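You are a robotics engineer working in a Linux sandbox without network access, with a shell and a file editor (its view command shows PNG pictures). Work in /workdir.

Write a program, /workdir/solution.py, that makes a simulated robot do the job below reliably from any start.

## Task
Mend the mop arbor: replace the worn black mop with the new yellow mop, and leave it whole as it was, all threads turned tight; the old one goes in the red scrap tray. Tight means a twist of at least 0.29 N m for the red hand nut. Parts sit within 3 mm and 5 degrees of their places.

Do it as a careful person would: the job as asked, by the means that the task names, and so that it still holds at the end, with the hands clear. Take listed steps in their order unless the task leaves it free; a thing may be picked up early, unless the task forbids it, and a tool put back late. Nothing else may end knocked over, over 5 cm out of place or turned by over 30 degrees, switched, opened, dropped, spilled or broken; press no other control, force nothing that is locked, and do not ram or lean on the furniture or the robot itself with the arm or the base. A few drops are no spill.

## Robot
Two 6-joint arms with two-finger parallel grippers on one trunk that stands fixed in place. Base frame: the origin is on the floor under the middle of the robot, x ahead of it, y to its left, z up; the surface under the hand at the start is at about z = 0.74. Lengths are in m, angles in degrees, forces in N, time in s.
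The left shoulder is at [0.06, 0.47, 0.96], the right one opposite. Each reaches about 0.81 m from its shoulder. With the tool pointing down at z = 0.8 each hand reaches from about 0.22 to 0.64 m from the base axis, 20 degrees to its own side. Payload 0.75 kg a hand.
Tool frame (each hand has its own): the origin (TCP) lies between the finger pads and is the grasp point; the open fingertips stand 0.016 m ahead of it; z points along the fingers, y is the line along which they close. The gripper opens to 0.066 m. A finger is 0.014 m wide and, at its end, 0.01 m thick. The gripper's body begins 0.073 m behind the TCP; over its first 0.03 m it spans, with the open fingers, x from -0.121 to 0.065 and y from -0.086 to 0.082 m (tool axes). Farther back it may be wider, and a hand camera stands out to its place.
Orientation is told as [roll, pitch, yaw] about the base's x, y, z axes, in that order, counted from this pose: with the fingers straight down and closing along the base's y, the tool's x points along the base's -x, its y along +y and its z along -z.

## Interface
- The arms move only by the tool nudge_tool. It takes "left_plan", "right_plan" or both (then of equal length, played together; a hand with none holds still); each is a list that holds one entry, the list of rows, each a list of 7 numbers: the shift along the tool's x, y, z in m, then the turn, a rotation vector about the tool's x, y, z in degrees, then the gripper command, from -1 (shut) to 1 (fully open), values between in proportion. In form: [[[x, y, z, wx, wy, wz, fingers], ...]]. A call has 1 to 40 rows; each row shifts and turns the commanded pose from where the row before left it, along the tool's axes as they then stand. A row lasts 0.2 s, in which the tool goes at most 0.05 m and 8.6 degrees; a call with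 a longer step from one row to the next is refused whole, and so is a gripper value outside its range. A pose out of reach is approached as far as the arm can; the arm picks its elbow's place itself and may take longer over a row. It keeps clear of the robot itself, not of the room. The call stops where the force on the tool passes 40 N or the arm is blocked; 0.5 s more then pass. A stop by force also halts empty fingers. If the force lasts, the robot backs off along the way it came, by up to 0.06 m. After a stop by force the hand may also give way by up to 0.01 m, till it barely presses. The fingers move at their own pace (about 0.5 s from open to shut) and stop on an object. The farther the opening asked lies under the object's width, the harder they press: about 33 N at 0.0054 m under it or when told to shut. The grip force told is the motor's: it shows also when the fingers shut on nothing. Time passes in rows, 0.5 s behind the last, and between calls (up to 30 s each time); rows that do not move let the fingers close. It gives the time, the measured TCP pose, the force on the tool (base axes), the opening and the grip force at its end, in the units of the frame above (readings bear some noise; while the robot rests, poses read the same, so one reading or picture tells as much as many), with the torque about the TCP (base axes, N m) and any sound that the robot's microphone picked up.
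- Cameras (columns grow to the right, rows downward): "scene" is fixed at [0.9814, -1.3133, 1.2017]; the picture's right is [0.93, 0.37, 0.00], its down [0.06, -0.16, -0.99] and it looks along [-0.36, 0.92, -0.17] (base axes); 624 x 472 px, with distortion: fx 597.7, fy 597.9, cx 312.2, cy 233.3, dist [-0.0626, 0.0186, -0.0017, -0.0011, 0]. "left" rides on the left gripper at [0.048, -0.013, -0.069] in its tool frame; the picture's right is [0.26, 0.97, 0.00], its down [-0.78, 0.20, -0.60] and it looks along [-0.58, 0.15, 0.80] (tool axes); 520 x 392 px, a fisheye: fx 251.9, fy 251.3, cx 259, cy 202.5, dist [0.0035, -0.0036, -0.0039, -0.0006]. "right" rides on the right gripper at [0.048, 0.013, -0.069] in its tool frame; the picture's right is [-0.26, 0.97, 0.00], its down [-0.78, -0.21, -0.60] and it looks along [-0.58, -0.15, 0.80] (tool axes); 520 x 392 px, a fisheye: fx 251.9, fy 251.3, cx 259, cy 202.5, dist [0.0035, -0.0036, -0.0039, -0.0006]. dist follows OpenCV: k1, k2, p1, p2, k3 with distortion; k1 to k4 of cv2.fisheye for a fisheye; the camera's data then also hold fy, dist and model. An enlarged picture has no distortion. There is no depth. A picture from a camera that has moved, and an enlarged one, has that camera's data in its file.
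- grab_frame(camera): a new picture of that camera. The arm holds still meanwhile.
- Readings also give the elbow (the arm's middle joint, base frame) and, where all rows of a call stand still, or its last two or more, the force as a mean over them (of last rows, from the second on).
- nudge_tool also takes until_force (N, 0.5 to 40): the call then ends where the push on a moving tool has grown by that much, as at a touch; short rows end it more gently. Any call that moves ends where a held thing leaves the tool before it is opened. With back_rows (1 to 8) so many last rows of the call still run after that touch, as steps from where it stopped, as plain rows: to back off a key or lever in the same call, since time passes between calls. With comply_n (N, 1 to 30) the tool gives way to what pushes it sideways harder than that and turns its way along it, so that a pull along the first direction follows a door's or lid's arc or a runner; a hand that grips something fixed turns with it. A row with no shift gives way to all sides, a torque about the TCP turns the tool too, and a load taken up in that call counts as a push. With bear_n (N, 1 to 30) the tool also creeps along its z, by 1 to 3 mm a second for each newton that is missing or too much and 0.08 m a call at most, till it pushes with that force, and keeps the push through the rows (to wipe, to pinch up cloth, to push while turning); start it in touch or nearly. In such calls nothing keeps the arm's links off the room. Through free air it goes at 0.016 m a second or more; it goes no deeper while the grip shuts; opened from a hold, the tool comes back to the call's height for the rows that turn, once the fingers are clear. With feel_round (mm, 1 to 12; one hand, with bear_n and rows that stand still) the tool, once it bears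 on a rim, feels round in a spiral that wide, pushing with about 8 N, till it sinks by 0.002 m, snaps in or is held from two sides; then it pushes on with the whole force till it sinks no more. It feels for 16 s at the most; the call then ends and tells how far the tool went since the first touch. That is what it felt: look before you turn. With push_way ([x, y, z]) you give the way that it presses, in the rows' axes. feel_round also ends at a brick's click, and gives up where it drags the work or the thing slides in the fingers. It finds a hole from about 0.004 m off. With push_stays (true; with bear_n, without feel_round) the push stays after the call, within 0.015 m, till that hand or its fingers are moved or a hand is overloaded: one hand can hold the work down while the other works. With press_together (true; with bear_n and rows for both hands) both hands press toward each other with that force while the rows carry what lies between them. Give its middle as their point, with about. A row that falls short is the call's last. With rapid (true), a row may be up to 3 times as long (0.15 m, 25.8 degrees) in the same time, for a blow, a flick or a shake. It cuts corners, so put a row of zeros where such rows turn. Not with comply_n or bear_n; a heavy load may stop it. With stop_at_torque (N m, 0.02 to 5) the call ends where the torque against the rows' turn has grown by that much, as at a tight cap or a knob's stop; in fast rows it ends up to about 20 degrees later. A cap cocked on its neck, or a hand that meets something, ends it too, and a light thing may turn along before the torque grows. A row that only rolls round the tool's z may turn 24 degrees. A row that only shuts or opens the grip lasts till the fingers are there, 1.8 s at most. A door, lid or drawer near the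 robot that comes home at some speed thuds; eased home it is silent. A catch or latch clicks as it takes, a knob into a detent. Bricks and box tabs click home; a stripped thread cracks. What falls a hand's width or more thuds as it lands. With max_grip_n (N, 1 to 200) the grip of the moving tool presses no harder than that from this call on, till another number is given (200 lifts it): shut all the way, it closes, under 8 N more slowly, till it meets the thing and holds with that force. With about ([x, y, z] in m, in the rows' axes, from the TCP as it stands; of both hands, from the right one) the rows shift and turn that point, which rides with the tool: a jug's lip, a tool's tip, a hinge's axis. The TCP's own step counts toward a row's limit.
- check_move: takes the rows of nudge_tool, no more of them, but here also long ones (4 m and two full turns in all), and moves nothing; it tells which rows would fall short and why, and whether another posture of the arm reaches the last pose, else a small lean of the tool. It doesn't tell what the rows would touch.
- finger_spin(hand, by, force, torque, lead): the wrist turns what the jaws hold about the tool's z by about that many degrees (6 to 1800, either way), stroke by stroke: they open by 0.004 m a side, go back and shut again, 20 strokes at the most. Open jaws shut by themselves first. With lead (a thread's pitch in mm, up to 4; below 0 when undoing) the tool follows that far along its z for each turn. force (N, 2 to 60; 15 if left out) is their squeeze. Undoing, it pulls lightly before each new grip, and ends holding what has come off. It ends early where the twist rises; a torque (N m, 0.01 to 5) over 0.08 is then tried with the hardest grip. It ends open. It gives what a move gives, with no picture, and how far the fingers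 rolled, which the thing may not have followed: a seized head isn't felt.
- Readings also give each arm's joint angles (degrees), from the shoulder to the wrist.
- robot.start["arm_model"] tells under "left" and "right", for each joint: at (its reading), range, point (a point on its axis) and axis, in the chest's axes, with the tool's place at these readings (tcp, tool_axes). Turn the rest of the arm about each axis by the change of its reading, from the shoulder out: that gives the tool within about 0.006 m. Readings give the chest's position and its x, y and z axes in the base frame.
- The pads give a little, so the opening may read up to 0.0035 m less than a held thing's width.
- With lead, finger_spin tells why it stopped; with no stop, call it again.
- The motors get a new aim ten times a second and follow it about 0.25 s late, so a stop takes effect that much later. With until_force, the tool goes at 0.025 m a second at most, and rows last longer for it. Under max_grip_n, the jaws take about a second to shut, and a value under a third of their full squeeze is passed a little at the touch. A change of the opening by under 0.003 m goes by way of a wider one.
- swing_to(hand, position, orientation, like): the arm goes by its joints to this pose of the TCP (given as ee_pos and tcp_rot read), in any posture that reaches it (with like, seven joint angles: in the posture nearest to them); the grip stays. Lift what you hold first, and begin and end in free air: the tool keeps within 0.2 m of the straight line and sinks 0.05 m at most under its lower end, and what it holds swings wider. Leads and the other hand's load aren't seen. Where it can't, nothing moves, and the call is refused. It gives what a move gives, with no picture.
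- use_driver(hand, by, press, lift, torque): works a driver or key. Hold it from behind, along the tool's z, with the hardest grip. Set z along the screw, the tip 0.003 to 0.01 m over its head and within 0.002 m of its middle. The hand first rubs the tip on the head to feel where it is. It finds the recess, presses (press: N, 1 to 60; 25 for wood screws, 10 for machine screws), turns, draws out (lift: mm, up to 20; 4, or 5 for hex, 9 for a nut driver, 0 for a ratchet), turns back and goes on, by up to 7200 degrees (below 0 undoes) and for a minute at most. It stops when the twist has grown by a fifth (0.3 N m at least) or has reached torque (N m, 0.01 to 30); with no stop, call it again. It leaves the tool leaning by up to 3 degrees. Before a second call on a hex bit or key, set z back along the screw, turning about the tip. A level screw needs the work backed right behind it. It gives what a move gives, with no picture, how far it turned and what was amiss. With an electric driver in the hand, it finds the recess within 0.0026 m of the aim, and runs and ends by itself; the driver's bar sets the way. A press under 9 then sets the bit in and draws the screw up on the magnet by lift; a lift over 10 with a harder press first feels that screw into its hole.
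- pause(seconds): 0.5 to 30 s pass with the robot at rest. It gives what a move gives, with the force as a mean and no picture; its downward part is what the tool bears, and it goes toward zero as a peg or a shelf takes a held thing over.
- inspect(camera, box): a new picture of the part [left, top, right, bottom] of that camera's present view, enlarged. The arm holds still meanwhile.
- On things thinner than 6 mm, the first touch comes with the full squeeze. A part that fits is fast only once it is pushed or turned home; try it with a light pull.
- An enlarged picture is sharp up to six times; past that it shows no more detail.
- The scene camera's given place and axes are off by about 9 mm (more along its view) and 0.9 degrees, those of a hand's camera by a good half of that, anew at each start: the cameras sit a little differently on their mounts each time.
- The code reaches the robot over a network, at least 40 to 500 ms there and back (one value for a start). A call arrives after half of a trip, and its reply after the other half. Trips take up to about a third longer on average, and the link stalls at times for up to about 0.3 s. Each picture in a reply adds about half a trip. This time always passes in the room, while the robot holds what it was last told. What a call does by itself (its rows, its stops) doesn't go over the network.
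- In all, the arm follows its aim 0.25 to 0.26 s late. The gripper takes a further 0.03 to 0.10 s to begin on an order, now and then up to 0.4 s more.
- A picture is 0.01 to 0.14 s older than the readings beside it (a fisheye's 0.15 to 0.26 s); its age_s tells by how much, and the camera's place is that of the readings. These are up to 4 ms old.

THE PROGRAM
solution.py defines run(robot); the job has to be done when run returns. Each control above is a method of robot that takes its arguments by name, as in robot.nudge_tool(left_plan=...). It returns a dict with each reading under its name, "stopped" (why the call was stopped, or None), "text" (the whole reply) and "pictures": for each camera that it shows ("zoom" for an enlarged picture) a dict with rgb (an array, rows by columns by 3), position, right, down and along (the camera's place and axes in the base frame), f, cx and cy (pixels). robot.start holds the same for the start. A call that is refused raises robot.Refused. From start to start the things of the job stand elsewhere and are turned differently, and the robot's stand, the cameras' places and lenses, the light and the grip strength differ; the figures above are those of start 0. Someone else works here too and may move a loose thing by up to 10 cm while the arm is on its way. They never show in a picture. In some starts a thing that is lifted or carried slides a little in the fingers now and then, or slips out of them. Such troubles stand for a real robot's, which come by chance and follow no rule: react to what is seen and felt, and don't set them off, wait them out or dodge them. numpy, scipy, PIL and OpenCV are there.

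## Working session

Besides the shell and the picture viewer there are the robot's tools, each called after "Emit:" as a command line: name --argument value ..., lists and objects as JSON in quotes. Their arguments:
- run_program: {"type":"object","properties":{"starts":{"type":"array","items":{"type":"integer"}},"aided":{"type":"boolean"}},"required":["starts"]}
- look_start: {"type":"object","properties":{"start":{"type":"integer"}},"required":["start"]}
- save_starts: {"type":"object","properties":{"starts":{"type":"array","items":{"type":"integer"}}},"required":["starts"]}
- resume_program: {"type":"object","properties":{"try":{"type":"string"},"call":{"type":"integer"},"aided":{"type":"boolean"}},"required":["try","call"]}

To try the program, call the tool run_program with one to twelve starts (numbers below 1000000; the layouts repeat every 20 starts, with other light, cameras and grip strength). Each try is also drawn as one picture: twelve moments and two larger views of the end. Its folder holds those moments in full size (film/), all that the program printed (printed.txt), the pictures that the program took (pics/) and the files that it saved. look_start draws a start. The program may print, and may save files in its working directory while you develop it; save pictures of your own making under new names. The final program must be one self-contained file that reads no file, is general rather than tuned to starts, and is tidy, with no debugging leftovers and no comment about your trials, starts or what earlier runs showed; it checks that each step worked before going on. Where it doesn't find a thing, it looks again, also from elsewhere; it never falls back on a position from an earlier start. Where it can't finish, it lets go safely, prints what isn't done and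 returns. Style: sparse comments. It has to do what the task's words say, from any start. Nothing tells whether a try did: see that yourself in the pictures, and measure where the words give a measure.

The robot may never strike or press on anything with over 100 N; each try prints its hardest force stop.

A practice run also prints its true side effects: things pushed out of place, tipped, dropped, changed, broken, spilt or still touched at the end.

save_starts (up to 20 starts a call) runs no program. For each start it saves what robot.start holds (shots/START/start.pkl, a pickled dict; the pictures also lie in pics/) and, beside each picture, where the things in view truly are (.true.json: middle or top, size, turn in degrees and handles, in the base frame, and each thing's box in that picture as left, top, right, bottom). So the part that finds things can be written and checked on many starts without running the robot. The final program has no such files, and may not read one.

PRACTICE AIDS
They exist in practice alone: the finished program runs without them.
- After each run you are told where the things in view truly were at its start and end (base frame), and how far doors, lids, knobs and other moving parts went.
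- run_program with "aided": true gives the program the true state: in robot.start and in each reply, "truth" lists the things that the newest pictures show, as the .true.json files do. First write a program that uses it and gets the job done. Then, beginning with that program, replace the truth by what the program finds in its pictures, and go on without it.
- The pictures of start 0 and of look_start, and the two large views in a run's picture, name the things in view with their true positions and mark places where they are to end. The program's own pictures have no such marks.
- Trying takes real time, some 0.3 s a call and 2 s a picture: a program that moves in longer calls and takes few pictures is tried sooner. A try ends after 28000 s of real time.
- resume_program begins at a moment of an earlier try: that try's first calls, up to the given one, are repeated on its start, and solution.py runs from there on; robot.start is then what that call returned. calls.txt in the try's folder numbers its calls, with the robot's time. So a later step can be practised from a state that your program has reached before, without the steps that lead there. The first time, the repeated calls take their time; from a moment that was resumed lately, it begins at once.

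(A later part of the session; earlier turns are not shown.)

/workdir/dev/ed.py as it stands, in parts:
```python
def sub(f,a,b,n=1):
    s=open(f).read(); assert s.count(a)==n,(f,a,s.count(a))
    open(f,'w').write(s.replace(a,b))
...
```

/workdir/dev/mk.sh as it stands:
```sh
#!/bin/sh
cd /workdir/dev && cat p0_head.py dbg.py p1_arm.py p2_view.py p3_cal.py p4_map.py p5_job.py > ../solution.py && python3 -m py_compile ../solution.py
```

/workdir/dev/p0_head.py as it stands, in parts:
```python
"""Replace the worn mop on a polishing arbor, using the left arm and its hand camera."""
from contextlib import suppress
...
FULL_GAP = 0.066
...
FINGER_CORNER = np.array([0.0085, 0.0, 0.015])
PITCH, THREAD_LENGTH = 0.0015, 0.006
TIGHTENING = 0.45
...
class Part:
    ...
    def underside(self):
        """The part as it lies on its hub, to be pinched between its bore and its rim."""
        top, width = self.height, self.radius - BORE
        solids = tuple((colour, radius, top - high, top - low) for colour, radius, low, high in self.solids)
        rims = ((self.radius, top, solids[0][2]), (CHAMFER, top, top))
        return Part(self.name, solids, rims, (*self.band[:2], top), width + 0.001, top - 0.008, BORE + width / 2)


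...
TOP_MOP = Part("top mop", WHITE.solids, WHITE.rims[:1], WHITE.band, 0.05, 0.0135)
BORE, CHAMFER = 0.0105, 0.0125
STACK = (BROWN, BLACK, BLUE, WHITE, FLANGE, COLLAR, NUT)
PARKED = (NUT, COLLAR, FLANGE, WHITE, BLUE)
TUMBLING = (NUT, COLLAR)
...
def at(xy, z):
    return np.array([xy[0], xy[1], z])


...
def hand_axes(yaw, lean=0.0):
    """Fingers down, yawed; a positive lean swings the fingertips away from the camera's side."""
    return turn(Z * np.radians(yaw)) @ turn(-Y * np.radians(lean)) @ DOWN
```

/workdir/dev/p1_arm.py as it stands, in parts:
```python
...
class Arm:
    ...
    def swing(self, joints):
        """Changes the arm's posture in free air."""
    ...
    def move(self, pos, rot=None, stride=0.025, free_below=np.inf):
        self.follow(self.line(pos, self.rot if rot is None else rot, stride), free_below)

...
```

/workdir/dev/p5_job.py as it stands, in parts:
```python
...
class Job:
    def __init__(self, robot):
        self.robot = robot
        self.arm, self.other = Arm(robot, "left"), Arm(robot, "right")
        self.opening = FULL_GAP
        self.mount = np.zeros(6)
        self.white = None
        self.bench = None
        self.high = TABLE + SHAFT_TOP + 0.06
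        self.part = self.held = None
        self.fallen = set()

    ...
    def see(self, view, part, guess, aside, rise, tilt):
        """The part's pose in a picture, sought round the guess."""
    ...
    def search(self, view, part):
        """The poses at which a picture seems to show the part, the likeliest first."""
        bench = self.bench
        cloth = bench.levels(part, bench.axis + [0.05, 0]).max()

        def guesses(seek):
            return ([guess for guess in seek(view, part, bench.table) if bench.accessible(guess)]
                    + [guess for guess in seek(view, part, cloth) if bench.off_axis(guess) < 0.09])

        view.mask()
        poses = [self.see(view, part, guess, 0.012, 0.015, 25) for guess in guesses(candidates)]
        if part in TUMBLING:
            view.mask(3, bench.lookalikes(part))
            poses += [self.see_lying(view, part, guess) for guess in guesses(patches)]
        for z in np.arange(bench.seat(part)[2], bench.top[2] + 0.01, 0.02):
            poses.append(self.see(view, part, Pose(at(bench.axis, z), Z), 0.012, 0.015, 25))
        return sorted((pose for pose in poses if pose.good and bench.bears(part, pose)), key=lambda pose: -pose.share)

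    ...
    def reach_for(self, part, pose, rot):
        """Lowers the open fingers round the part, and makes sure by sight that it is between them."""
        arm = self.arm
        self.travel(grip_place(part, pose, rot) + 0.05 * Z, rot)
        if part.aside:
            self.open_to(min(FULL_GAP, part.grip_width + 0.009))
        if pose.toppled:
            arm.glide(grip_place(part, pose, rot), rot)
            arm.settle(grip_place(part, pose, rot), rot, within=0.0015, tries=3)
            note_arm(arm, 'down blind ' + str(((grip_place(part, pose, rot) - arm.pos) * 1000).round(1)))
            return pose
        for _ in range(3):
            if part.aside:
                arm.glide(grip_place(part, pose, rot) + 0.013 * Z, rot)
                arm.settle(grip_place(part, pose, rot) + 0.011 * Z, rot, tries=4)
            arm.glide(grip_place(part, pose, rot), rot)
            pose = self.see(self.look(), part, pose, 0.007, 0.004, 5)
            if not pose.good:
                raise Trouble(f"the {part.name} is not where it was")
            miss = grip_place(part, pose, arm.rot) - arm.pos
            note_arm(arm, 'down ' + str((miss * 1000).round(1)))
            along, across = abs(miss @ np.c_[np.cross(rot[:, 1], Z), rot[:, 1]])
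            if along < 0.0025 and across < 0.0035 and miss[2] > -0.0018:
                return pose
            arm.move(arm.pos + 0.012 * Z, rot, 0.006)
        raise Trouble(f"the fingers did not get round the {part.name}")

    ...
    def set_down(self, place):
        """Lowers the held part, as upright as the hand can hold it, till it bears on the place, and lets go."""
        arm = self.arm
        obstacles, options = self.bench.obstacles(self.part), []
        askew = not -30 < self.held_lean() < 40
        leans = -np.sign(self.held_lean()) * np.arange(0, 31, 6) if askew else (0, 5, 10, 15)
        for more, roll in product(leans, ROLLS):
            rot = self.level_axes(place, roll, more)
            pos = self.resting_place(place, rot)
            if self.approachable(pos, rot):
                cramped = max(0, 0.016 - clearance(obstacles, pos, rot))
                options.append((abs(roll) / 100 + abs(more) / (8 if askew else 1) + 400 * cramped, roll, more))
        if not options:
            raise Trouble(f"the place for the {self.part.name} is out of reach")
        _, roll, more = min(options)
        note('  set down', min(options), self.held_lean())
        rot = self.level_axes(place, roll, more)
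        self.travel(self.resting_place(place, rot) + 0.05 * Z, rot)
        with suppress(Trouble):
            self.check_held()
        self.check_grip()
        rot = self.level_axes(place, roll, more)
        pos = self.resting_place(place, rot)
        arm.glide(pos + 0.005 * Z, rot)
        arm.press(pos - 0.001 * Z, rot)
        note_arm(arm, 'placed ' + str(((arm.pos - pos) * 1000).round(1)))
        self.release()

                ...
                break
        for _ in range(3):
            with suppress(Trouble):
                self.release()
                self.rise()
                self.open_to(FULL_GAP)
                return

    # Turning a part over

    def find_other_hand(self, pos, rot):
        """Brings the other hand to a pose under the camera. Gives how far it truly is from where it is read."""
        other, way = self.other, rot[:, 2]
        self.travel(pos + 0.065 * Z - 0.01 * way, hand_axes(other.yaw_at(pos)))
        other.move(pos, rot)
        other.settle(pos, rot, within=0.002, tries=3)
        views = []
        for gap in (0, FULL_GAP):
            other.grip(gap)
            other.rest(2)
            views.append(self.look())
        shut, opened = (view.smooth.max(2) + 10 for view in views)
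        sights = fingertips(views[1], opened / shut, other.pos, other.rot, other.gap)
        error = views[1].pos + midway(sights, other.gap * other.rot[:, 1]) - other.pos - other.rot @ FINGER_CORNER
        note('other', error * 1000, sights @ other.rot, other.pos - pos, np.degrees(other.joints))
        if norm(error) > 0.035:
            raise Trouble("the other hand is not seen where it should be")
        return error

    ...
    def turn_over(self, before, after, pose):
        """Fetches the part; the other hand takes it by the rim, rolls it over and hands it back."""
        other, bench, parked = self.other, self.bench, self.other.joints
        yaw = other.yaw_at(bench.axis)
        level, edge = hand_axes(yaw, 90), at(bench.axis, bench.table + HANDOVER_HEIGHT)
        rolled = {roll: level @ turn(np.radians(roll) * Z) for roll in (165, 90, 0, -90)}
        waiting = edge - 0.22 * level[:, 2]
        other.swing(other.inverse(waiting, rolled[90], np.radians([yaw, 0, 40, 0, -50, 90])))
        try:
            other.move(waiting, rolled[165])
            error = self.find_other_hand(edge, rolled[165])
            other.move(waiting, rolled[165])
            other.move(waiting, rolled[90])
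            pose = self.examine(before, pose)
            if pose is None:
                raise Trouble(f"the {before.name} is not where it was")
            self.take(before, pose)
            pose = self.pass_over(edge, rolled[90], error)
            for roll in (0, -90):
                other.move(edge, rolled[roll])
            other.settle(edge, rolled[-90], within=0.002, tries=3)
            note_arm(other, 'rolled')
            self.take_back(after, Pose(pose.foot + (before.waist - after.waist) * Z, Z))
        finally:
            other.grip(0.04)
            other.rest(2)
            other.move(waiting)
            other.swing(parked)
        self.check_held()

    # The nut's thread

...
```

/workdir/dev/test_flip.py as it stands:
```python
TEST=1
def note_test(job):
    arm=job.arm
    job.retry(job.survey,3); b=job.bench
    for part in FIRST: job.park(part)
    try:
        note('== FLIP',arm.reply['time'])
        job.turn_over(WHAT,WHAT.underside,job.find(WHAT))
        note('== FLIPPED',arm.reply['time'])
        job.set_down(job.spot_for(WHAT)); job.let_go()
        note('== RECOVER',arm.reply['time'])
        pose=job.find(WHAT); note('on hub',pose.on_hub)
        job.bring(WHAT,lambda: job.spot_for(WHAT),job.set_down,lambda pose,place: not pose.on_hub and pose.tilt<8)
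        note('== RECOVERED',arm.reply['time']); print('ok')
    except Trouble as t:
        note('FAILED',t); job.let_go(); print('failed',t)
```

```bash
cd /workdir/runs; for s in 30 25; do echo "#### $s"; cut -c1-170 035_start$s/out.txt | grep -v '^ \['; done
```

```text
#### 30
calibrated 16 17 0.3928 [ 0.   0.  -1.3 -1.9  3.6  2.5] [-0.  -5.5 -3.2] [-0.344 -0.168  0.059] [0.3438 0.1292 0.8883] [0.2919 0.4364 0.7463]
tray (np.float32(0.76891404), array([0.582, 0.092]), np.float64(0.7853981633974483))
== FLIP 39.1
  grip axes 0 0 0.0271
  see 11 yellow mop [0.2959 0.4359 0.744 ] tilt 0.3 share 0.90 tint 1.00 moved [ 4.  -0.5 -2.3] err [ 3.8  0.2 -2.3] true tilt 0
other [-13.9  14.2  -4.9] [[-0.6418 -0.6319  0.4345]
  grip axes 0 0 0.0309
  see 14 yellow mop [0.2959 0.436  0.7439] tilt 0.2 share 0.90 tint 1.00 moved [ 0.1  0.1 -0. ] err [ 3.9  0.3 -2.4] true tilt 0
  grip axes 0 0 0.031
  see 15 yellow mop [0.2966 0.4362 0.7425] tilt 0.2 share 0.90 tint 0.96 moved [ 0.6  0.2 -1.4] err [ 4.5  0.5 -3.8] true tilt 0
down [ 0.5  1.8 -1.9] t 97.6 pos [0.298  0.4341 0.7739] z [ 0.3 -0.3] F [ 1.7 -2.1 -2.3] gap 0.066 q6 -1 
  see 16 yellow mop [0.2966 0.4362 0.7424] tilt 0.2 share 0.93 tint 0.99 moved [ 0.  -0.  -0.1] err [ 4.6  0.4 -3.9] true tilt 0
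down [-0.7 -1.1  0. ] t 101.8 pos [0.2992 0.437  0.772 ] z [-0.1  0.1] F [ 1.7 -0.7 -2.4] gap 0.066 q6 1 
gripped t 103.8 pos [0.2994 0.4365 0.772 ] z [0. 0.] F [ 3.4 -1.7  0.2] gap 0.0492 q6 1 
  see 17 yellow mop [0.2976 0.4368 0.7684] tilt 0.6 share 0.89 tint 0.99 moved [ 0.6  0.2 -0.1] err [ 4.6  0.1 -2.9] true tilt 0
  held [ 2.2  0.3 29.7] -0.1904
  see 18 yellow mop [0.351  0.1929 1.03  ] tilt 1.3 share 0.87 tint 1.00 moved [ 0.1 -0.4  0.3] err [-2.2 -0.7 -0.4] true tilt 1
  held [ 2.5  0.  29.3] -0.2303
  see 19 yellow mop [0.3548 0.1927 1.0176] tilt 0.4 share 0.87 tint 0.96 moved [ 0.  -0.5 -0.1] err [-1.5 -1.5 -0.7] true tilt 1
  held [ 2.9 -0.2 29.4] -0.1836
other in [ 0.9  1.8 -0.1][-0.6 -0.3  0.3] t 131.5 pos [0.3447 0.131  1.0262] z [24.6 51.8] F [-3.6 -6.8  0.9] gap 0.04 q6 90 ["right joints allow a turn about the tool's 
   truth [0.359, 0.191, 1.021] 1
other shut t 134.4 pos [0.3451 0.131  1.0263] z [24.4 51.8] F [-1.5 -1.1 -0.4] gap 0.0126 q6 91 ["right joints allow a turn about the tool's z of: [80.0, -260.0]"]
   truth [0.359, 0.191, 1.021] 3
rolled t 146.6 pos [0.3431 0.1292 1.0251] z [24.3 51.9] F [ 0.5 -1.  -2.6] gap 0.0117 q6 -90 ["right joints allow a turn about the tool's z of: [260.0, -80.0]"]
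  see 22 yellow mop [0.3536 0.1908 1.0053] tilt 4.9 share 0.82 tint 0.96 moved [-0.4 -2.8 -0.1] err [-2.3  0.2 -1. ] true tilt 176
  see 23 yellow mop [0.3515 0.1907 1.0051] tilt 4.7 share 0.72 tint 0.96 moved [-2.1 -0.2 -0.2] err [-1.3 -0.9 -1.2] true tilt 175
down [-1.7  0.8  2.9] t 156.4 pos [0.3164 0.2091 1.0323] z [0.5 0.2] F [ 4.9 -5.7  4.1] gap 0.0661 q6 112 
gripped t 158.3 pos [0.3152 0.2085 1.032 ] z [0.5 0.2] F [ 3.3 -2.9  3.2] gap 0.0616 q6 111 
  see 24 yellow mop [0.3529 0.1935 1.0044] tilt 4.7 share 0.60 tint 1.00 moved [0.5 0.5 0.9] err [-1.  -1.1 -1. ] true tilt 175
  held [  0.2 -40.3  26.2] 2.4274
== FLIPPED 167.0
  set down (0.6, -60, 0) 2.4274
STOP left stopped in row 1 (left hand): the held thing left the tool; the commanded pose is now the  t 177.0 pos [0.3315 0.5131 0.8225] z [ 1.1 -2.2] F [ 1.1  0.3 -0.6] g
FAILED the yellow mop has slipped
#### 25
calibrated 16 16 0.2177 [ 0.      0.506   0.2971 -1.8493  0.4477  1.1311] [ 3.4  1.9 -1.5] [-0.4415 -0.5395  0.0338] [0.3455 0.1301 0.8784] [0.3088 0.354  0.7364]
tray (np.float32(0.7803552), array([0.58 , 0.092]), np.float64(0.7853981633974483))
== FLIP 45.8
  grip axes 0 0 0.0256
  see 11 yellow mop [0.3085 0.3548 0.737 ] tilt 0.6 share 0.89 tint 1.00 moved [-0.3  0.8  0.6] err [-0.1  0.2  0.6] true tilt 0
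other [ 6.3 -0.9  4.8] [[-0.7226 -0.4604  0.5157]
  grip axes 0 0 0.0256
  see 14 yellow mop [0.3086 0.3548 0.7372] tilt 0.6 share 0.87 tint 1.00 moved [0.1 0.1 0.2] err [-0.   0.2  0.8] true tilt 0
  grip axes 0 0 0.0257
  see 15 yellow mop [0.3086 0.3547 0.7371] tilt 0.5 share 0.91 tint 0.99 moved [ 0.1 -0.1 -0.1] err [0.1 0.1 0.7] true tilt 0
down [ 2.1 -0.9  1.1] t 111.1 pos [0.3086 0.3549 0.7655] z [-0.4  0. ] F [-1.  -0.3 -3.7] gap 0.0659 q6 0 
gripped t 114.4 pos [0.3087 0.3549 0.7657] z [-0.4  0. ] F [-0.4 -0.5 -0.3] gap 0.0484 q6 0 
  see 16 yellow mop [0.3101 0.3549 0.764 ] tilt 0.1 share 0.90 tint 0.96 moved [-0.3  0.4 -0.1] err [0.4 0.2 0.6] true tilt 0
  held [ 0.2  0.2 28.7] 0.193
  see 17 yellow mop [0.376  0.1798 1.032 ] tilt 0.9 share 0.91 tint 1.00 moved [-0.3 -0.1  0.3] err [ 2.3  0.2 -0.4] true tilt 1
  held [ 0.4  0.4 28.4] 0.232
  see 18 yellow mop [0.3778 0.1781 1.0152] tilt 0.2 share 0.91 tint 1.00 moved [ 0.2 -0.2 -0.1] err [ 1.9 -0.4 -0.2] true tilt 1
  held [ 0.5  0.2 28.5] 0.2291
other in [ 0.8  2.4 -0.3][ 0.2 -0.5  0. ] t 143.8 pos [0.3463 0.1325 1.0161] z [24.7 51.7] F [-3.2 -6.4  0.3] gap 0.04 q6 90 ["right joints allow a turn about the tool's 
   truth [0.376, 0.174, 1.031] 0
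other shut t 147.7 pos [0.347  0.1328 1.0173] z [24.7 51.7] F [-1.8 -2.8  0. ] gap 0.0118 q6 89 ["right joints allow a turn about the tool's z of: [80.0, -260.0]"]
   truth [0.376, 0.175, 1.03] 2
rolled t 162.4 pos [0.346  0.1291 1.0165] z [24.9 51.6] F [ 2.3  4.6 -3.3] gap 0.0118 q6 -91 ["right joints allow a turn about the tool's z of: [260.0, -80.0]"]
  see 21 yellow mop [0.3742 0.1763 1.0048] tilt 1.9 share 0.84 tint 0.96 moved [-1.4 -2.6 -0.9] err [ 2.5  0.6 -0.6] true tilt 178
  see 22 yellow mop [0.3721 0.1766 1.0067] tilt 2.8 share 0.62 tint 0.90 moved [-2.1  0.3  1.9] err [ 2.5 -0.2  0.2] true tilt 178
down [-0.5  0.6  2.6] t 172.8 pos [0.338  0.1946 1.0344] z [-0.4 -0.1] F [-2.2  0.1 -0.8] gap 0.0659 q6 108 
gripped t 175.7 pos [0.3369 0.1945 1.0348] z [-0.6  0. ] F [-2.3  1.7 -1.1] gap 0.0609 q6 108 
  see 23 yellow mop [0.3706 0.179  1.0062] tilt 2.5 share 0.48 tint 0.98 moved [-1.9  0.5 -0.2] err [ 1.9  1.1 -0.2] true tilt 177
  see 23 yellow mop [0.3707 0.1788 1.0065] tilt 2.5 share 0.53 tint 0.99 moved [-1.7  0.3  0.1] err [2.1 1.  0.1] true tilt 177
  held [  0.5 -38.2  28. ] -1.9042
== FLIPPED 185.3
  set down (0.3, -30, 0) -1.9042
  see 24 yellow mop [0.2987 0.4435 0.7865] tilt 1.1 share 0.50 tint 1.00 moved [ 0.5 -0.9  0.5] err [1.  0.8 1.1] true tilt 178
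  see 24 yellow mop [0.2987 0.4434 0.7866] tilt 1.1 share 0.48 tint 1.00 moved [ 0.4 -0.9  0.7] err [1.  0.7 1.2] true tilt 178
  held [ -0.4 -38.7  27.4] -1.8728
placed [ 1.  -0.6  1. ] t 203.2 pos [0.3242 0.4743 0.7648] z [-1.4  1. ] F [-8.2  0.9 17.6] gap 0.0611 q6 -34 
== RECOVER 210.1
  grip axes 0 0 0.0126
  see 25 yellow mop [0.3021 0.4448 0.739 ] tilt 7.0 share 0.44 tint 1.00 moved [1.  1.6 1.6] 
  see 25 yellow mop [0.3106 0.4433 0.7294] tilt 13.1 share 0.47 tint 1.00 moved [ 9.4  0.1 -8.1] 
  see 25 yellow mop [0.3031 0.4432 0.7373] tilt 1.2 share 0.74 tint 1.00 moved [ 1.9  0.  -0.2] 
on hub True
== yellow mop 0 216.1
  grip axes -10 0 0.0211
  see 26 yellow mop [0.3007 0.4435 0.7461] tilt 3.2 share 0.51 tint 1.00 moved [-2.3  0.2  8.8] 
  see 26 yellow mop [0.3092 0.4421 0.7298] tilt 12.8 share 0.47 tint 1.00 moved [ 6.2 -1.1 -7.5] 
  see 26 yellow mop [0.3027 0.4434 0.7373] tilt 1.2 share 0.74 tint 1.00 moved [-0.4  0.2 -0. ] 
other [ 5.6 -1.   5. ] [[-0.7019 -0.4523  0.5502]
  grip axes 1 0 0.0225
  see 29 yellow mop [0.3032 0.443  0.7373] tilt 1.2 share 0.78 tint 1.00 moved [ 0.5 -0.4  0.1] 
  grip axes 1 0 0.0219
STOP left stopped in row 2 (left hand): the force on the tool passed its limit at 40 N (the readings t 276.8 pos [0.3036 0.4846 0.7745] z [0.1 0. ] F [-1.1 -0.2  4.6] gap
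TROUBLE stopped in row 2 (left hand): the force on the tool passed its limit at 40 N (the readings are from after the stop); the commanded pose is now the measured one 27
== yellow mop 1 287.6
  grip axes -10 0 0.021
  see 30 yellow mop [0.3019 0.4451 0.7386] tilt 7.1 share 0.45 tint 1.00 moved [-0.8  1.7  1.3] err [-0.7  1.1  2.1] true tilt 180
  see 30 yellow mop [0.3074 0.4415 0.7328] tilt 11.4 share 0.47 tint 1.00 moved [ 4.7 -2.  -4.4] err [ 2.9  0.  -3.8] true tilt 180
  see 30 yellow mop [0.3029 0.4433 0.7374] tilt 1.2 share 0.75 tint 1.00 moved [ 0.3 -0.1  0.1] err [0.5 0.8 1. ] true tilt 180
  grip axes -10 0 0.0211
  see 31 yellow mop [0.3005 0.4434 0.7463] tilt 3.0 share 0.53 tint 1.00 moved [-2.4  0.1  8.9] err [-2.7  0.9  9.9] true tilt 180
  see 31 yellow mop [0.3034 0.4429 0.7351] tilt 4.0 share 0.52 tint 1.00 moved [ 0.5 -0.3 -2.3] err [ 1.6  0.5 -1.3] true tilt 180
  see 31 yellow mop [0.3026 0.4433 0.7372] tilt 1.3 share 0.75 tint 1.00 moved [-0.3  0.1 -0.2] err [0.2 0.9 0.8] true tilt 180
other [ 6.8 -2.1  5.5] [[-0.7005 -0.4735  0.5339]
  grip axes 1 0 0.0225
  see 34 yellow mop [0.3026 0.4434 0.7372] tilt 1.4 share 0.76 tint 1.00 moved [-0.  0.  0.] err [0.2 0.8 0.8] true tilt 180
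  grip axes 1 0 0.0225
  see 35 yellow mop [0.3026 0.4433 0.7376] tilt 0.6 share 0.65 tint 1.00 moved [ 0.  -0.   0.4] err [ 0.1 -0.3  1.2] true tilt 180
down [0.7 0.2 1.3] t 350.3 pos [0.3016 0.4832 0.7664] z [-0.1 -0.1] F [-0.2  0.7 -4.3] gap 0.0659 q6 0 
gripped t 352.1 pos [0.3018 0.4833 0.7666] z [-0.2  0.1] F [-2.3  0.8 -0.8] gap 0.0598 q6 1 
  see 36 yellow mop [0.3064 0.445  0.7637] tilt 0.1 share 0.50 tint 0.98 moved [ 1.2  1.6 -0.3] err [0.8 0.3 0.3] true tilt 180
  see 36 yellow mop [0.3064 0.445  0.7637] tilt 0.1 share 0.50 tint 0.98 moved [ 1.2  1.6 -0.4] err [0.8 0.3 0.3] true tilt 180
  held [  0.4 -38.5  29.3] 0.4755
  see 37 yellow mop [0.3775 0.1785 1.0186] tilt 1.5 share 0.57 tint 1.00 moved [0.1 0.4 0.1] err [ 2.6 -0.3  0.2] true tilt 178
  see 37 yellow mop [0.3775 0.1785 1.0185] tilt 1.6 share 0.55 tint 1.00 moved [0.1 0.4 0. ] err [ 2.6 -0.2  0.1] true tilt 178
  held [  0.1 -38.5  29.2] 0.4174
  see 38 yellow mop [0.3751 0.1776 1.0072] tilt 0.2 share 0.58 tint 0.99 moved [-0.1  0.3 -0.2] err [ 2.2  0.2 -0.2] true tilt 179
  see 38 yellow mop [0.3751 0.1776 1.0072] tilt 0.2 share 0.58 tint 0.99 moved [-0.1  0.3 -0.1] err [ 2.2  0.2 -0.2] true tilt 179
  held [ -0.1 -38.2  29.3] 0.4217
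other in [0.8 0.6 0.7][1.1 0.8 0.8] t 377.1 pos [0.3463 0.1307 1.0171] z [24.7 51.7] F [-2.6 -7.3  1.6] gap 0.0398 q6 90 ["right joints allow a turn about the tool's z of
   truth [0.377, 0.175, 1.021] 180
other shut t 380.9 pos [0.347  0.1306 1.0178] z [24.7 51.7] F [ 2.4  3.7 -0.3] gap 0.0119 q6 89 ["right joints allow a turn about the tool's z of: [80.0, -260.0]"]
   truth [0.376, 0.175, 1.02] 179
rolled t 395.5 pos [0.346  0.1305 1.0172] z [24.4 51.8] F [ 0.9  0.1 -5.2] gap 0.0117 q6 -90 ["right joints allow a turn about the tool's z of: [260.0, -80.0]"]
  see 41 yellow mop [0.3754 0.1794 1.0167] tilt 3.0 share 0.79 tint 0.97 moved [-0.8 -0.2  1.5] err [1.9 0.5 0.3] true tilt 3
  see 42 yellow mop [0.3758 0.1795 1.0188] tilt 3.1 share 0.89 tint 0.96 moved [0.4 0.1 2. ] err [2.2 0.6 0.4] true tilt 3
down [ 1.2  1.3 -0.6] t 404.3 pos [0.3759 0.1793 1.049 ] z [ 0.5 -0.6] F [ 2.8 -3.7  1.8] gap 0.066 q6 107 
gripped t 406.9 pos [0.3757 0.1798 1.0493] z [ 0.4 -0.5] F [ 1.1 -1.7  1.3] gap 0.0488 q6 107 
  see 43 yellow mop [0.3743 0.1802 1.0188] tilt 3.1 share 0.90 tint 1.00 moved [-1.1  0.7  0.4] err [1.8 0.3 0.4] true tilt 3
  held [-0.1  1.3 30.1] -2.0042
  set down (0.9, -90, 0) -2.0042
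  see 44 yellow mop [0.3361 0.5345 0.7837] tilt 2.7 share 0.89 tint 0.97 moved [-0.1 -0.4 -0. ] err [ 2.1 -0.6  0.3] true tilt 3
  held [-0.5  1.  30.1] -2.2179
placed [-0.4 -0.6  0.8] t 432.9 pos [0.3348 0.5325 0.7672] z [-0.8  2. ] F [-5.8 -3.  11.8] gap 0.0486 q6 -84 
== yellow mop 2 435.0
  grip axes 60 0 0.0122
  see 45 yellow mop [0.3343 0.5337 0.7367] tilt 0.6 share 0.88 tint 1.00 moved [-1.2  0.3 -0.5] err [0.9 0.7 0.3] true tilt 0
== RECOVERED 448.9
```

```bash
cd /workdir/runs; for s in 33; do echo "#### $s"; cut -c1-200 035_start$s/out.txt | grep -v '^ \[' | grep -v 'held\|grip axes'; done
```

```text
#### 33
calibrated 16 18 0.2772 [ 0.   0.4 -0.2  2.6 -0.7 -0.7] [ 4.6  0.6 -6.5] [-0.0297  0.0235  0.0316] [0.3456 0.1695 0.8795] [0.2881 0.3802 0.7375]
tray (np.float32(0.74833995), array([0.582, 0.124]), np.float64(0.7853981633974483))
== FLIP 39.4
  see 11 yellow mop [0.2874 0.381  0.7387] tilt 0.2 share 0.88 tint 1.00 moved [-0.7  0.8  1.2] err [-0.9  1.4  1.2] true tilt 0
other [  3.6 -19.7   7.1] [[-0.7627 -0.4701  0.4443]
  see 14 yellow mop [0.2861 0.3814 0.7388] tilt 0.3 share 0.89 tint 1.00 moved [-1.2  0.4  0.1] err [-2.1  1.9  1.3] true tilt 0
  see 15 yellow mop [0.2876 0.3801 0.7392] tilt 0.2 share 0.90 tint 0.97 moved [ 1.4 -1.3  0.4] err [-0.7  0.6  1.7] true tilt 0
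down [ 0.3 -1.   0.4] t 97.4 pos [0.2891 0.3807 0.7683] z [ 0.2 -0. ] F [ 1.9 -1.6 -4.9] gap 0.0662 q6 10 
gripped t 100.2 pos [0.2905 0.3798 0.7689] z [ 0.5 -0.2] F [ 2.5 -1.7 -0.2] gap 0.0492 q6 10 
  see 16 yellow mop [0.2894 0.3806 0.7665] tilt 0.6 share 0.85 tint 0.94 moved [0.8 0.2 0. ] err [-2.   1.2  1. ] true tilt 0
  see 17 yellow mop [0.3728 0.2005 1.0335] tilt 1.2 share 0.92 tint 1.00 moved [-0.1 -0.5  0.3] err [ 0.7 -0.7 -0. ] true tilt 1
  see 18 yellow mop [0.373  0.1988 1.0188] tilt 0.1 share 0.92 tint 1.00 moved [-0.1  0.3 -0.4] err [-0.1 -0.2  0.3] true tilt 0
other in [ 1.2 -0.1 -0.5][-0.4  0.9  0.3] t 122.4 pos [0.3468 0.1694 1.017 ] z [23.5 52.3] F [ -4.2 -12.5   1.4] gap 0.04 q6 90 ["right joints allow a turn about the tool's z of: [80.0, -260.0]"]
   truth [0.373, 0.209, 1.033] 0
other shut t 125.3 pos [0.3467 0.1705 1.0216] z [23.2 52.4] F [-0.9 -2.1 -1. ] gap 0.0121 q6 90 ["right joints allow a turn about the tool's z of: [80.0, -260.0]"]
   truth [0.373, 0.21, 1.033] 2
rolled t 139.5 pos [0.3445 0.1694 1.0175] z [23.3 52.3] F [-0.3 -0.9 -3.3] gap 0.0118 q6 -90 ["right joints allow a turn about the tool's z of: [260.0, -80.0]"]
  see 21 yellow mop [0.371  0.2024 1.0055] tilt 2.6 share 0.85 tint 0.96 moved [-0.9  0.2 -4.2] err [ 0.1  0.  -0.1] true tilt 177
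  see 22 yellow mop [0.3716 0.2013 1.0021] tilt 2.3 share 0.74 tint 0.90 moved [ 0.6 -1.2 -3.4] err [-0.2  0.   0.5] true tilt 178
down [-0.1 -0.9 -8.4] t 149.7 pos [0.3366 0.2206 1.0399] z [ 0.6 -0.7] F [-0.2 -0.4  4.1] gap 0.0659 q6 107 
  see 23 yellow mop [0.3745 0.1994 0.9972] tilt 3.1 share 0.64 tint 0.92 moved [ 2.8 -1.9 -4.9] err [0.9 0.4 0.7] true tilt 177
down [ 0.6 -1.1 -7.6] t 158.8 pos [0.3393 0.2193 1.0344] z [ 0.5 -0.4] F [0.2 0.7 6.5] gap 0.0659 q6 107 
  see 24 yellow mop [0.373  0.1998 1.0059] tilt 4.2 share 0.50 tint 0.89 moved [-1.4  0.4  8.7] err [ 0.4 -1.8  0.4] true tilt 177
down [-0.5  0.2 11. ] t 167.5 pos [0.3391 0.2174 1.0252] z [-0.5 -0.2] F [-2.7  2.2 -0.8] gap 0.0659 q6 107 
gripped t 169.5 pos [0.3386 0.2171 1.0254] z [-0.6 -0.2] F [-3.   1.7  0.5] gap 0.0607 q6 106 
  see 25 yellow mop [0.3725 0.2021 1.0052] tilt 3.2 share 0.43 tint 1.00 moved [-1.8  2.4 -0.1] err [-0.4 -0.4 -0.4] true tilt 177
  see 25 yellow mop [0.3727 0.2016 1.0055] tilt 3.5 share 0.45 tint 1.00 moved [-1.6  1.9  0.2] err [-0.2 -0.9 -0.1] true tilt 177
== FLIPPED 178.4
  set down (0.6, -60, 0) -2.3949
  see 26 yellow mop [0.2962 0.4881 0.7844] tilt 1.6 share 0.45 tint 0.94 moved [-0.6  0.2  0.3] err [-2.2  0.5  0.9] true tilt 179
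  see 26 yellow mop [0.2962 0.4881 0.7845] tilt 1.6 share 0.45 tint 0.94 moved [-0.6  0.2  0.3] err [-2.2  0.5  0.9] true tilt 179
placed [ 0.4 -0.7  2.1] t 194.2 pos [0.3319 0.5094 0.7587] z [-1.2  2. ] F [-2.1 -1.8 18.1] gap 0.0604 q6 -58 
== RECOVER 199.7
  see 27 yellow mop [0.2969 0.488  0.7425] tilt 6.0 share 0.50 tint 1.00 moved [-3.6 -0.3  3. ] err [-2.8  0.6  4.9] true tilt 180
  see 27 yellow mop [0.2969 0.4881 0.7425] tilt 6.1 share 0.47 tint 1.00 moved [-3.6 -0.2  2.9] err [-2.8  0.7  4.9] true tilt 180
  see 27 yellow mop [0.2982 0.4873 0.7388] tilt 0.3 share 0.75 tint 1.00 moved [-2.3 -1.  -0.8] err [-2.   1.   1.3] true tilt 180
on hub True
== yellow mop 0 206.8
  see 28 yellow mop [0.2973 0.4874 0.7453] tilt 5.3 share 0.38 tint 1.00 moved [-0.9  0.1  6.5] err [-3.6  0.4  7.7] true tilt 180
  see 28 yellow mop [0.2976 0.4859 0.7452] tilt 4.7 share 0.41 tint 1.00 moved [-0.6 -1.4  6.3] err [-3.5 -0.4  7.6] true tilt 180
  see 28 yellow mop [0.298  0.487  0.7393] tilt 0.8 share 0.75 tint 1.00 moved [-0.2 -0.3  0.5] err [-2.   0.8  1.8] true tilt 180
other [  3.  -20.2   6.1] [[-0.7616 -0.4373  0.4783]
  see 31 yellow mop [0.2986 0.4874 0.7391] tilt 0.8 share 0.81 tint 1.00 moved [ 0.6  0.4 -0.2] err [-1.4  1.1  1.5] true tilt 180
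STOP left stopped in row 2 (left hand): the force on the tool passed its limit at 43 N (the readings t 264.6 pos [0.2926 0.5273 0.7764] z [0.8 0. ] F [-0.8 -2.   9.9] gap 0.066 q6 0 
TROUBLE stopped in row 2 (left hand): the force on the tool passed its limit at 43 N (the readings are from after the stop); the commanded pose is now the measured one 264.6 [0.2926 0.5273 0.7764]
== yellow mop 1 274.4
  see 32 yellow mop [0.2979 0.4868 0.7465] tilt 4.7 share 0.40 tint 1.00 moved [-0.1 -0.2  7.1] err [-3.1  0.1  8.9] true tilt 180
  see 32 yellow mop [0.2979 0.4868 0.7464] tilt 4.6 share 0.42 tint 1.00 moved [-0.1 -0.2  7.1] err [-3.1  0.1  8.9] true tilt 180
  see 32 yellow mop [0.299  0.4868 0.7392] tilt 0.7 share 0.77 tint 1.00 moved [ 1.  -0.2 -0.1] err [-1.1  0.6  1.7] true tilt 180
  see 33 yellow mop [0.2971 0.4872 0.7482] tilt 3.8 share 0.49 tint 1.00 moved [-1.8  0.4  9. ] err [-3.7  0.8 10.6] true tilt 180
  see 33 yellow mop [0.298  0.4868 0.7465] tilt 4.4 share 0.41 tint 1.00 moved [-0.9 -0.   7.3] err [-2.9  0.4  9. ] true tilt 180
  see 33 yellow mop [0.299  0.4876 0.7393] tilt 0.4 share 0.80 tint 1.00 moved [0.  0.8 0.1] err [-1.1  1.3  1.7] true tilt 180
other [  5.2 -15.4   4.9] [[-0.7546 -0.4748  0.453 ]
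  see 36 yellow mop [0.299  0.487  0.7391] tilt 0.7 share 0.78 tint 1.00 moved [-0.  -0.6 -0.2] err [-1.   0.7  1.6] true tilt 180
STOP left stopped in row 2 (left hand): the force on the tool passed its limit at 43 N (the readings t 333.1 pos [0.2935 0.5271 0.7763] z [ 0.7 -0.1] F [-1.4 -0.1  4.5] gap 0.0659 q6 0 
TROUBLE stopped in row 2 (left hand): the force on the tool passed its limit at 43 N (the readings are from after the stop); the commanded pose is now the measured one 333.1 [0.2935 0.5271 0.7763]
== yellow mop 2 342.9
  see 37 yellow mop [0.2976 0.487  0.7474] tilt 4.1 share 0.48 tint 1.00 moved [-1.4 -0.6  8.1] err [-3.2  0.4  9.8] true tilt 180
  see 37 yellow mop [0.2976 0.4869 0.7476] tilt 4.1 share 0.49 tint 1.00 moved [-1.4 -0.7  8.3] err [-3.3  0.4 10.1] true tilt 180
  see 37 yellow mop [0.2992 0.4872 0.7392] tilt 0.6 share 0.73 tint 1.00 moved [ 0.2 -0.5 -0.1] err [-0.9  0.9  1.7] true tilt 180
  see 38 yellow mop [0.2974 0.4871 0.748 ] tilt 3.8 share 0.51 tint 1.00 moved [-1.8 -0.1  8.8] err [-3.5  0.5 10.5] true tilt 180
  see 38 yellow mop [0.2973 0.487  0.7482] tilt 3.8 share 0.51 tint 1.00 moved [-1.9 -0.1  9. ] err [-3.5  0.6 10.6] true tilt 180
  see 38 yellow mop [0.2991 0.4874 0.7395] tilt 0.7 share 0.74 tint 1.00 moved [-0.1  0.3  0.3] err [-0.9  1.2  1.9] true tilt 180
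other [  2.9 -21.1   7.7] [[-0.7553 -0.4725  0.4542]
  see 41 yellow mop [0.2995 0.4867 0.7394] tilt 0.6 share 0.73 tint 1.00 moved [ 0.4 -0.7 -0.1] err [-0.5  0.4  1.9] true tilt 180
STOP left stopped in row 2 (left hand): the force on the tool passed its limit at 42 N (the readings t 401.6 pos [0.2918 0.5271 0.7767] z [-0.  -0.1] F [-2.4 -0.3  3.7] gap 0.0659 q6 0 
TROUBLE stopped in row 2 (left hand): the force on the tool passed its limit at 42 N (the readings are from after the stop); the commanded pose is now the measured one 401.6 [0.2918 0.5271 0.7767]
== yellow mop 3 411.4
  see 42 yellow mop [0.2971 0.4874 0.7473] tilt 4.0 share 0.47 tint 1.00 moved [-2.   0.   7.8] 
  see 42 yellow mop [0.297  0.4874 0.7476] tilt 3.8 share 0.48 tint 1.00 moved [-2.1 -0.   8.1] 
  see 42 yellow mop [0.2985 0.4876 0.7392] tilt 0.8 share 0.70 tint 1.00 moved [-0.6  0.2 -0.3] 
  see 43 yellow mop [0.2975 0.4874 0.7473] tilt 4.1 share 0.48 tint 1.00 moved [-1.  -0.3  8.1] 
  see 43 yellow mop [0.2974 0.4873 0.7475] tilt 4.0 share 0.51 tint 1.00 moved [-1.1 -0.3  8.3] 
  see 43 yellow mop [0.299  0.4875 0.7392] tilt 0.7 share 0.73 tint 1.00 moved [ 0.5 -0.1 -0. ] 
other [  2.2 -23.    7.8] [[-0.7481 -0.467   0.4715]
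  see 46 yellow mop [0.2996 0.487  0.7391] tilt 0.6 share 0.77 tint 1.00 moved [ 0.6 -0.5 -0.1] 
  see 47 yellow mop [0.3012 0.4896 0.7392] tilt 0.8 share 0.73 tint 0.99 moved [1.6 2.6 0.1] err [-1.9  1.2  1.6] true tilt 180
down [-0.   0.6  0.4] t 469.9 pos [0.2933 0.5281 0.769 ] z [0.4 0.3] F [-1.7  0.6 -2.8] gap 0.0658 q6 1 
gripped t 472.4 pos [0.2941 0.5278 0.7693] z [0.5 0.5] F [-0.6  0.1  0.7] gap 0.0601 q6 2 
  see 48 yellow mop [0.308  0.4903 0.7676] tilt 0.5 share 0.57 tint 0.97 moved [2.  2.2 0. ] err [-2.3  1.1  1.1] true tilt 179
  see 48 yellow mop [0.308  0.4902 0.7676] tilt 0.6 share 0.57 tint 0.97 moved [2.  2.1 0. ] err [-2.3  1.1  1.1] true tilt 179
  see 49 yellow mop [0.3729 0.2002 1.0229] tilt 1.6 share 0.55 tint 1.00 moved [0.4 0.5 0.1] err [ 0.9 -0.1  0.4] true tilt 179
  see 49 yellow mop [0.3729 0.2002 1.0229] tilt 1.7 share 0.55 tint 1.00 moved [0.3 0.5 0.1] err [ 0.9 -0.1  0.3] true tilt 179
  see 50 yellow mop [0.3716 0.1957 1.0108] tilt 0.5 share 0.62 tint 1.00 moved [-0.  -0.1 -0.4] err [ 0.4 -0.3  0.2] true tilt 179
other in [ 1.  -0.3 -0.6][ 0.5 -0.2 -0.2] t 491.0 pos [0.3466 0.1692 1.0169] z [23.5 52.3] F [ -5.1 -11.2   1.7] gap 0.04 q6 90 ["right joints allow a turn about the tool's z of: [80.0, -260.0]"]
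   truth [0.371, 0.205, 1.022] 180
other shut t 493.9 pos [0.3466 0.171  1.02  ] z [23.3 52.3] F [-0.7 -1.6 -1.5] gap 0.0123 q6 90 ["right joints allow a turn about the tool's z of: [80.0, -260.0]"]
   truth [0.371, 0.206, 1.021] 178
rolled t 508.8 pos [0.3456 0.1698 1.0192] z [23.4 52.3] F [ 2.3  5.5 -4. ] gap 0.0119 q6 -91 ["right joints allow a turn about the tool's z of: [260.0, -80.0]"]
  see 53 yellow mop [0.3709 0.1972 1.0167] tilt 3.3 share 0.82 tint 0.94 moved [ 0.5 -1.8 -0.7] err [ 1.1 -0.4  0.2] true tilt 3
  see 54 yellow mop [0.3713 0.1968 1.0168] tilt 3.2 share 0.86 tint 0.92 moved [ 0.3 -0.5  0.1] err [ 0.4 -0.8  0.2] true tilt 3
down [-0.7 -1.  -0.8] t 516.1 pos [0.3732 0.1987 1.0471] z [ 0.2 -0.2] F [ 3.2 -2.2  3.2] gap 0.0661 q6 106 
gripped t 518.4 pos [0.3733 0.1984 1.0467] z [ 0.3 -0.2] F [ 6.6 -4.9  4.7] gap 0.0481 q6 106 
TROUBLE a move was refused: it found no way there; nothing moved 518.4 [0.3733 0.1984 1.0467]
  set down (0.3, -30, 0) -1.9706
  see 55 yellow mop [0.2807 0.5896 0.7847] tilt 2.6 share 0.82 tint 0.96 moved [ 0.   1.3 -0.3] err [-2.2  1.4  2.1] true tilt 2
placed [-0.1  0.7  1.1] t 534.6 pos [0.2852 0.5873 0.7688] z [-1.9  0.2] F [ 0.3  2.3 14.1] gap 0.0477 q6 -27 
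== yellow mop 4 540.6
  see 56 yellow mop [0.282  0.5878 0.7396] tilt 0.3 share 0.90 tint 1.00 moved [ 0.1 -0.9  1. ] err [-1.8  1.2  2.1] true tilt 0
== RECOVERED 544.2
```

```bash
cd /workdir/dev; cat ed.py; cat > /tmp/e.py <<'EOF'
from ed import *
sub('p0_head.py','''        top, width = self.height, self.radius - BORE
''','''        top, width = self.height, self.radius - CHORD
''')
sub('p0_head.py','width + 0.001, top - 0.008, BORE + width / 2)','width - 0.001, top - 0.008, CHORD + width / 2)')
sub('p0_head.py','''BORE, CHAMFER = 0.0105, 0.0125
''','')
sub('p0_head.py','''PITCH, THREAD_LENGTH''','''# The radii of the parts' bore and of its chamfer, and how far from its axis a finger's flat face meets it.
BORE, CHAMFER, CHORD = 0.0105, 0.0125, 0.0078
PITCH, THREAD_LENGTH''')
sub('p5_job.py','part.grip_width + 0.009','part.grip_width + 0.007')
sub('p5_job.py','''        poses = [self.see(view, part, guess, 0.012, 0.015, 25) for guess in guesses(candidates)]
''','''        shapes = [part] if part in TUMBLING else [part, part.underside]
        poses = [self.see(view, shape, guess, 0.012, 0.015, 25) for guess in guesses(candidates) for shape in shapes]
''')
EOF
PYTHONPATH=. python3 /tmp/e.py; grep -n "swing" /workdir/runs/035_start33/calls.txt | cut -c1-330
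```

```text
def sub(f,a,b,n=1):
    s=open(f).read(); assert s.count(a)==n,(f,a,s.count(a))
    open(f,'w').write(s.replace(a,b))
def between(f,a,b,new):
    s=open(f).read(); i=s.index(a); j=s.index(b,i); open(f,'w').write(s[:i]+new+s[j:])
39:39 58.8 s swing_to
138:138 177.6 s swing_to
163:163 223.4 s swing_to
196:196 270.9 s swing_to
205:205 290.9 s swing_to
238:238 339.4 s swing_to
247:247 359.1 s swing_to
281:281 407.9 s swing_to
290:290 427.0 s swing_to
```

```bash
cd /workdir/dev; cat > /tmp/e.py <<'EOF'
from ed import *
sub('p5_job.py','''        other, bench, parked = self.other, self.bench, self.other.joints
''','''        other, bench = self.other, self.bench
''')
sub('p5_job.py','''            other.move(waiting)
            other.swing(parked)
''','''            other.move(waiting)
            other.move(waiting, rolled[0])
            with suppress(Trouble):
                other.swing(self.other_home)
''')
sub('p5_job.py','''    def find_other_hand(self''','''    def make_room(self):
        """Takes the other hand out of the way."""
        other = self.other
        with suppress(Trouble):
            other.move(at(other.shoulder[:2] + [0.27, 0.17], 1.08), hand_axes(30), 0.035)
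        self.other_home = other.joints

    def find_other_hand(self''')
sub('p5_job.py','''    # Turning a part over
''','''    # The other hand, which helps to turn a part over
''')
sub('p5_job.py','''        self.opening = FULL_GAP
        self.mount''','''        self.other_home = self.other.joints
        self.opening = FULL_GAP
        self.mount''')
sub('p5_job.py','''    with suppress(Trouble):
        job.other.move(at(job.other.shoulder[:2] + [0.27, 0.17], 1.08), hand_axes(30), 0.035)
    note_job''','''    job.make_room()
    note_job''')
sub('p0_head.py','"""Replace the worn mop on a polishing arbor, using the left arm and its hand camera."""','"""Replace the worn mop on a polishing arbor. The left arm does the work, guided by its hand camera."""')
EOF
PYTHONPATH=. python3 /tmp/e.py; sh mkt.sh test_flip.py "FIRST=[]; WHAT=YELLOW" && echo built
```

```text
built
```

Emit:
run_program --starts '[30,33,27]' --aided true

```text
start 30: the program ran to its end; ended at 181 s after 125 calls; force stops 0; side effects: none; picture: runs/036_start30/film.png
truly, at the start (base frame, m): brown arbor mop middle [0.347, 0.126, 0.781], turned -45.0 degrees; new yellow mop middle [0.298, 0.433, 0.751], turned -92.0 degrees; blue arbor mop middle [0.347, 0.126, 0.825], turned -45.0 degrees; white arbor mop middle [0.347, 0.126, 0.847], turned -45.0 degrees; steel clamp flange middle [0.347, 0.126, 0.864], turned -45.0 degrees; brass collar middle [0.347, 0.126, 0.876], turned -45.0 degrees; red hand nut middle [0.347, 0.126, 0.891], turned -45.0 degrees; worn black mop middle [0.347, 0.126, 0.803], turned -45.0 degrees; red scrap tray top [0.587, 0.084, 0.744], turned -45.0 degrees; leaflet middle [0.642, 0.474, 0.873], turned -47.0 degrees
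truly, at the end (base frame, m): brown arbor mop middle [0.347, 0.126, 0.781], turned -45.0 degrees; new yellow mop middle [0.312, 0.455, 0.751], turned 24.0 degrees; blue arbor mop middle [0.347, 0.126, 0.825], turned -45.0 degrees; white arbor mop middle [0.347, 0.126, 0.847], turned -45.0 degrees; steel clamp flange middle [0.347, 0.126, 0.864], turned -45.0 degrees; brass collar middle [0.347, 0.126, 0.876], turned -45.0 degrees; red hand nut middle [0.347, 0.126, 0.891], turned -45.0 degrees; worn black mop middle [0.347, 0.126, 0.803], turned -45.0 degrees; red scrap tray top [0.587, 0.084, 0.744], turned -45.0 degrees; leaflet middle [0.642, 0.474, 0.873], turned -47.0 degrees
failed stopped in row 8 (left hand): the held thing left the tool; the commanded pose is now the measured one

start 33: the program ran to its end; ended at 340 s after 246 calls; force stops 0; side effects: none; picture: runs/036_start33/film.png
truly, at the start (base frame, m): brown arbor mop middle [0.347, 0.176, 0.781], turned -45.0 degrees; new yellow mop middle [0.286, 0.385, 0.751], turned 174.0 degrees; blue arbor mop middle [0.347, 0.176, 0.825], turned -45.0 degrees; white arbor mop middle [0.347, 0.176, 0.847], turned -45.0 degrees; steel clamp flange middle [0.347, 0.176, 0.864], turned -45.0 degrees; brass collar middle [0.347, 0.176, 0.876], turned -45.0 degrees; red hand nut middle [0.347, 0.176, 0.891], turned -45.0 degrees; worn black mop middle [0.347, 0.176, 0.803], turned -45.0 degrees; red scrap tray top [0.587, 0.134, 0.744], turned -45.0 degrees
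truly, at the end (base frame, m): brown arbor mop middle [0.347, 0.176, 0.781], turned -45.0 degrees; new yellow mop middle [0.296, 0.484, 0.751], turned 159.0 degrees; blue arbor mop middle [0.347, 0.176, 0.825], turned -45.0 degrees; white arbor mop middle [0.347, 0.176, 0.847], turned -45.0 degrees; steel clamp flange middle [0.347, 0.176, 0.864], turned -45.0 degrees; brass collar middle [0.347, 0.176, 0.876], turned -45.0 degrees; red hand nut middle [0.347, 0.176, 0.891], turned -45.0 degrees; worn black mop middle [0.347, 0.176, 0.803], turned -45.0 degrees; red scrap tray top [0.587, 0.134, 0.744], turned -45.0 degrees; leaflet middle [0.644, 0.501, 0.873], turned -44.0 degrees
ok

start 27: the program ran to its end; ended at 450 s after 323 calls; force stops 1, the hardest at 47 N; side effects: none; picture: runs/036_start27/film.png
truly, at the start (base frame, m): brown arbor mop middle [0.347, 0.126, 0.781], turned -45.0 degrees; new yellow mop middle [0.297, 0.28, 0.751], turned -112.0 degrees; blue arbor mop middle [0.347, 0.126, 0.825], turned -45.0 degrees; white arbor mop middle [0.347, 0.126, 0.847], turned -45.0 degrees; steel clamp flange middle [0.347, 0.126, 0.864], turned -45.0 degrees; brass collar middle [0.347, 0.126, 0.876], turned -45.0 degrees; red hand nut middle [0.347, 0.126, 0.891], turned -45.0 degrees; worn black mop middle [0.347, 0.126, 0.803], turned -45.0 degrees; red scrap tray top [0.587, 0.084, 0.744], turned -45.0 degrees; red scrap tray middle [0.587, 0.084, 0.755], turned -45.0 degrees
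truly, at the end (base frame, m): brown arbor mop middle [0.347, 0.126, 0.781], turned -45.0 degrees; new yellow mop middle [0.376, 0.391, 0.751], turned 160.0 degrees; blue arbor mop middle [0.347, 0.126, 0.825], turned -45.0 degrees; white arbor mop middle [0.347, 0.126, 0.847], turned -45.0 degrees; steel clamp flange middle [0.347, 0.126, 0.864], turned -45.0 degrees; brass collar middle [0.347, 0.126, 0.876], turned -45.0 degrees; red hand nut middle [0.347, 0.126, 0.891], turned -45.0 degrees; worn black mop middle [0.347, 0.126, 0.803], turned -45.0 degrees; red scrap tray top [0.587, 0.084, 0.744], turned -45.0 degrees; leaflet middle [0.667, 0.447, 0.873], turned -45.0 degrees; red scrap tray middle [0.587, 0.084, 0.755], turned -45.0 degrees
ok
```

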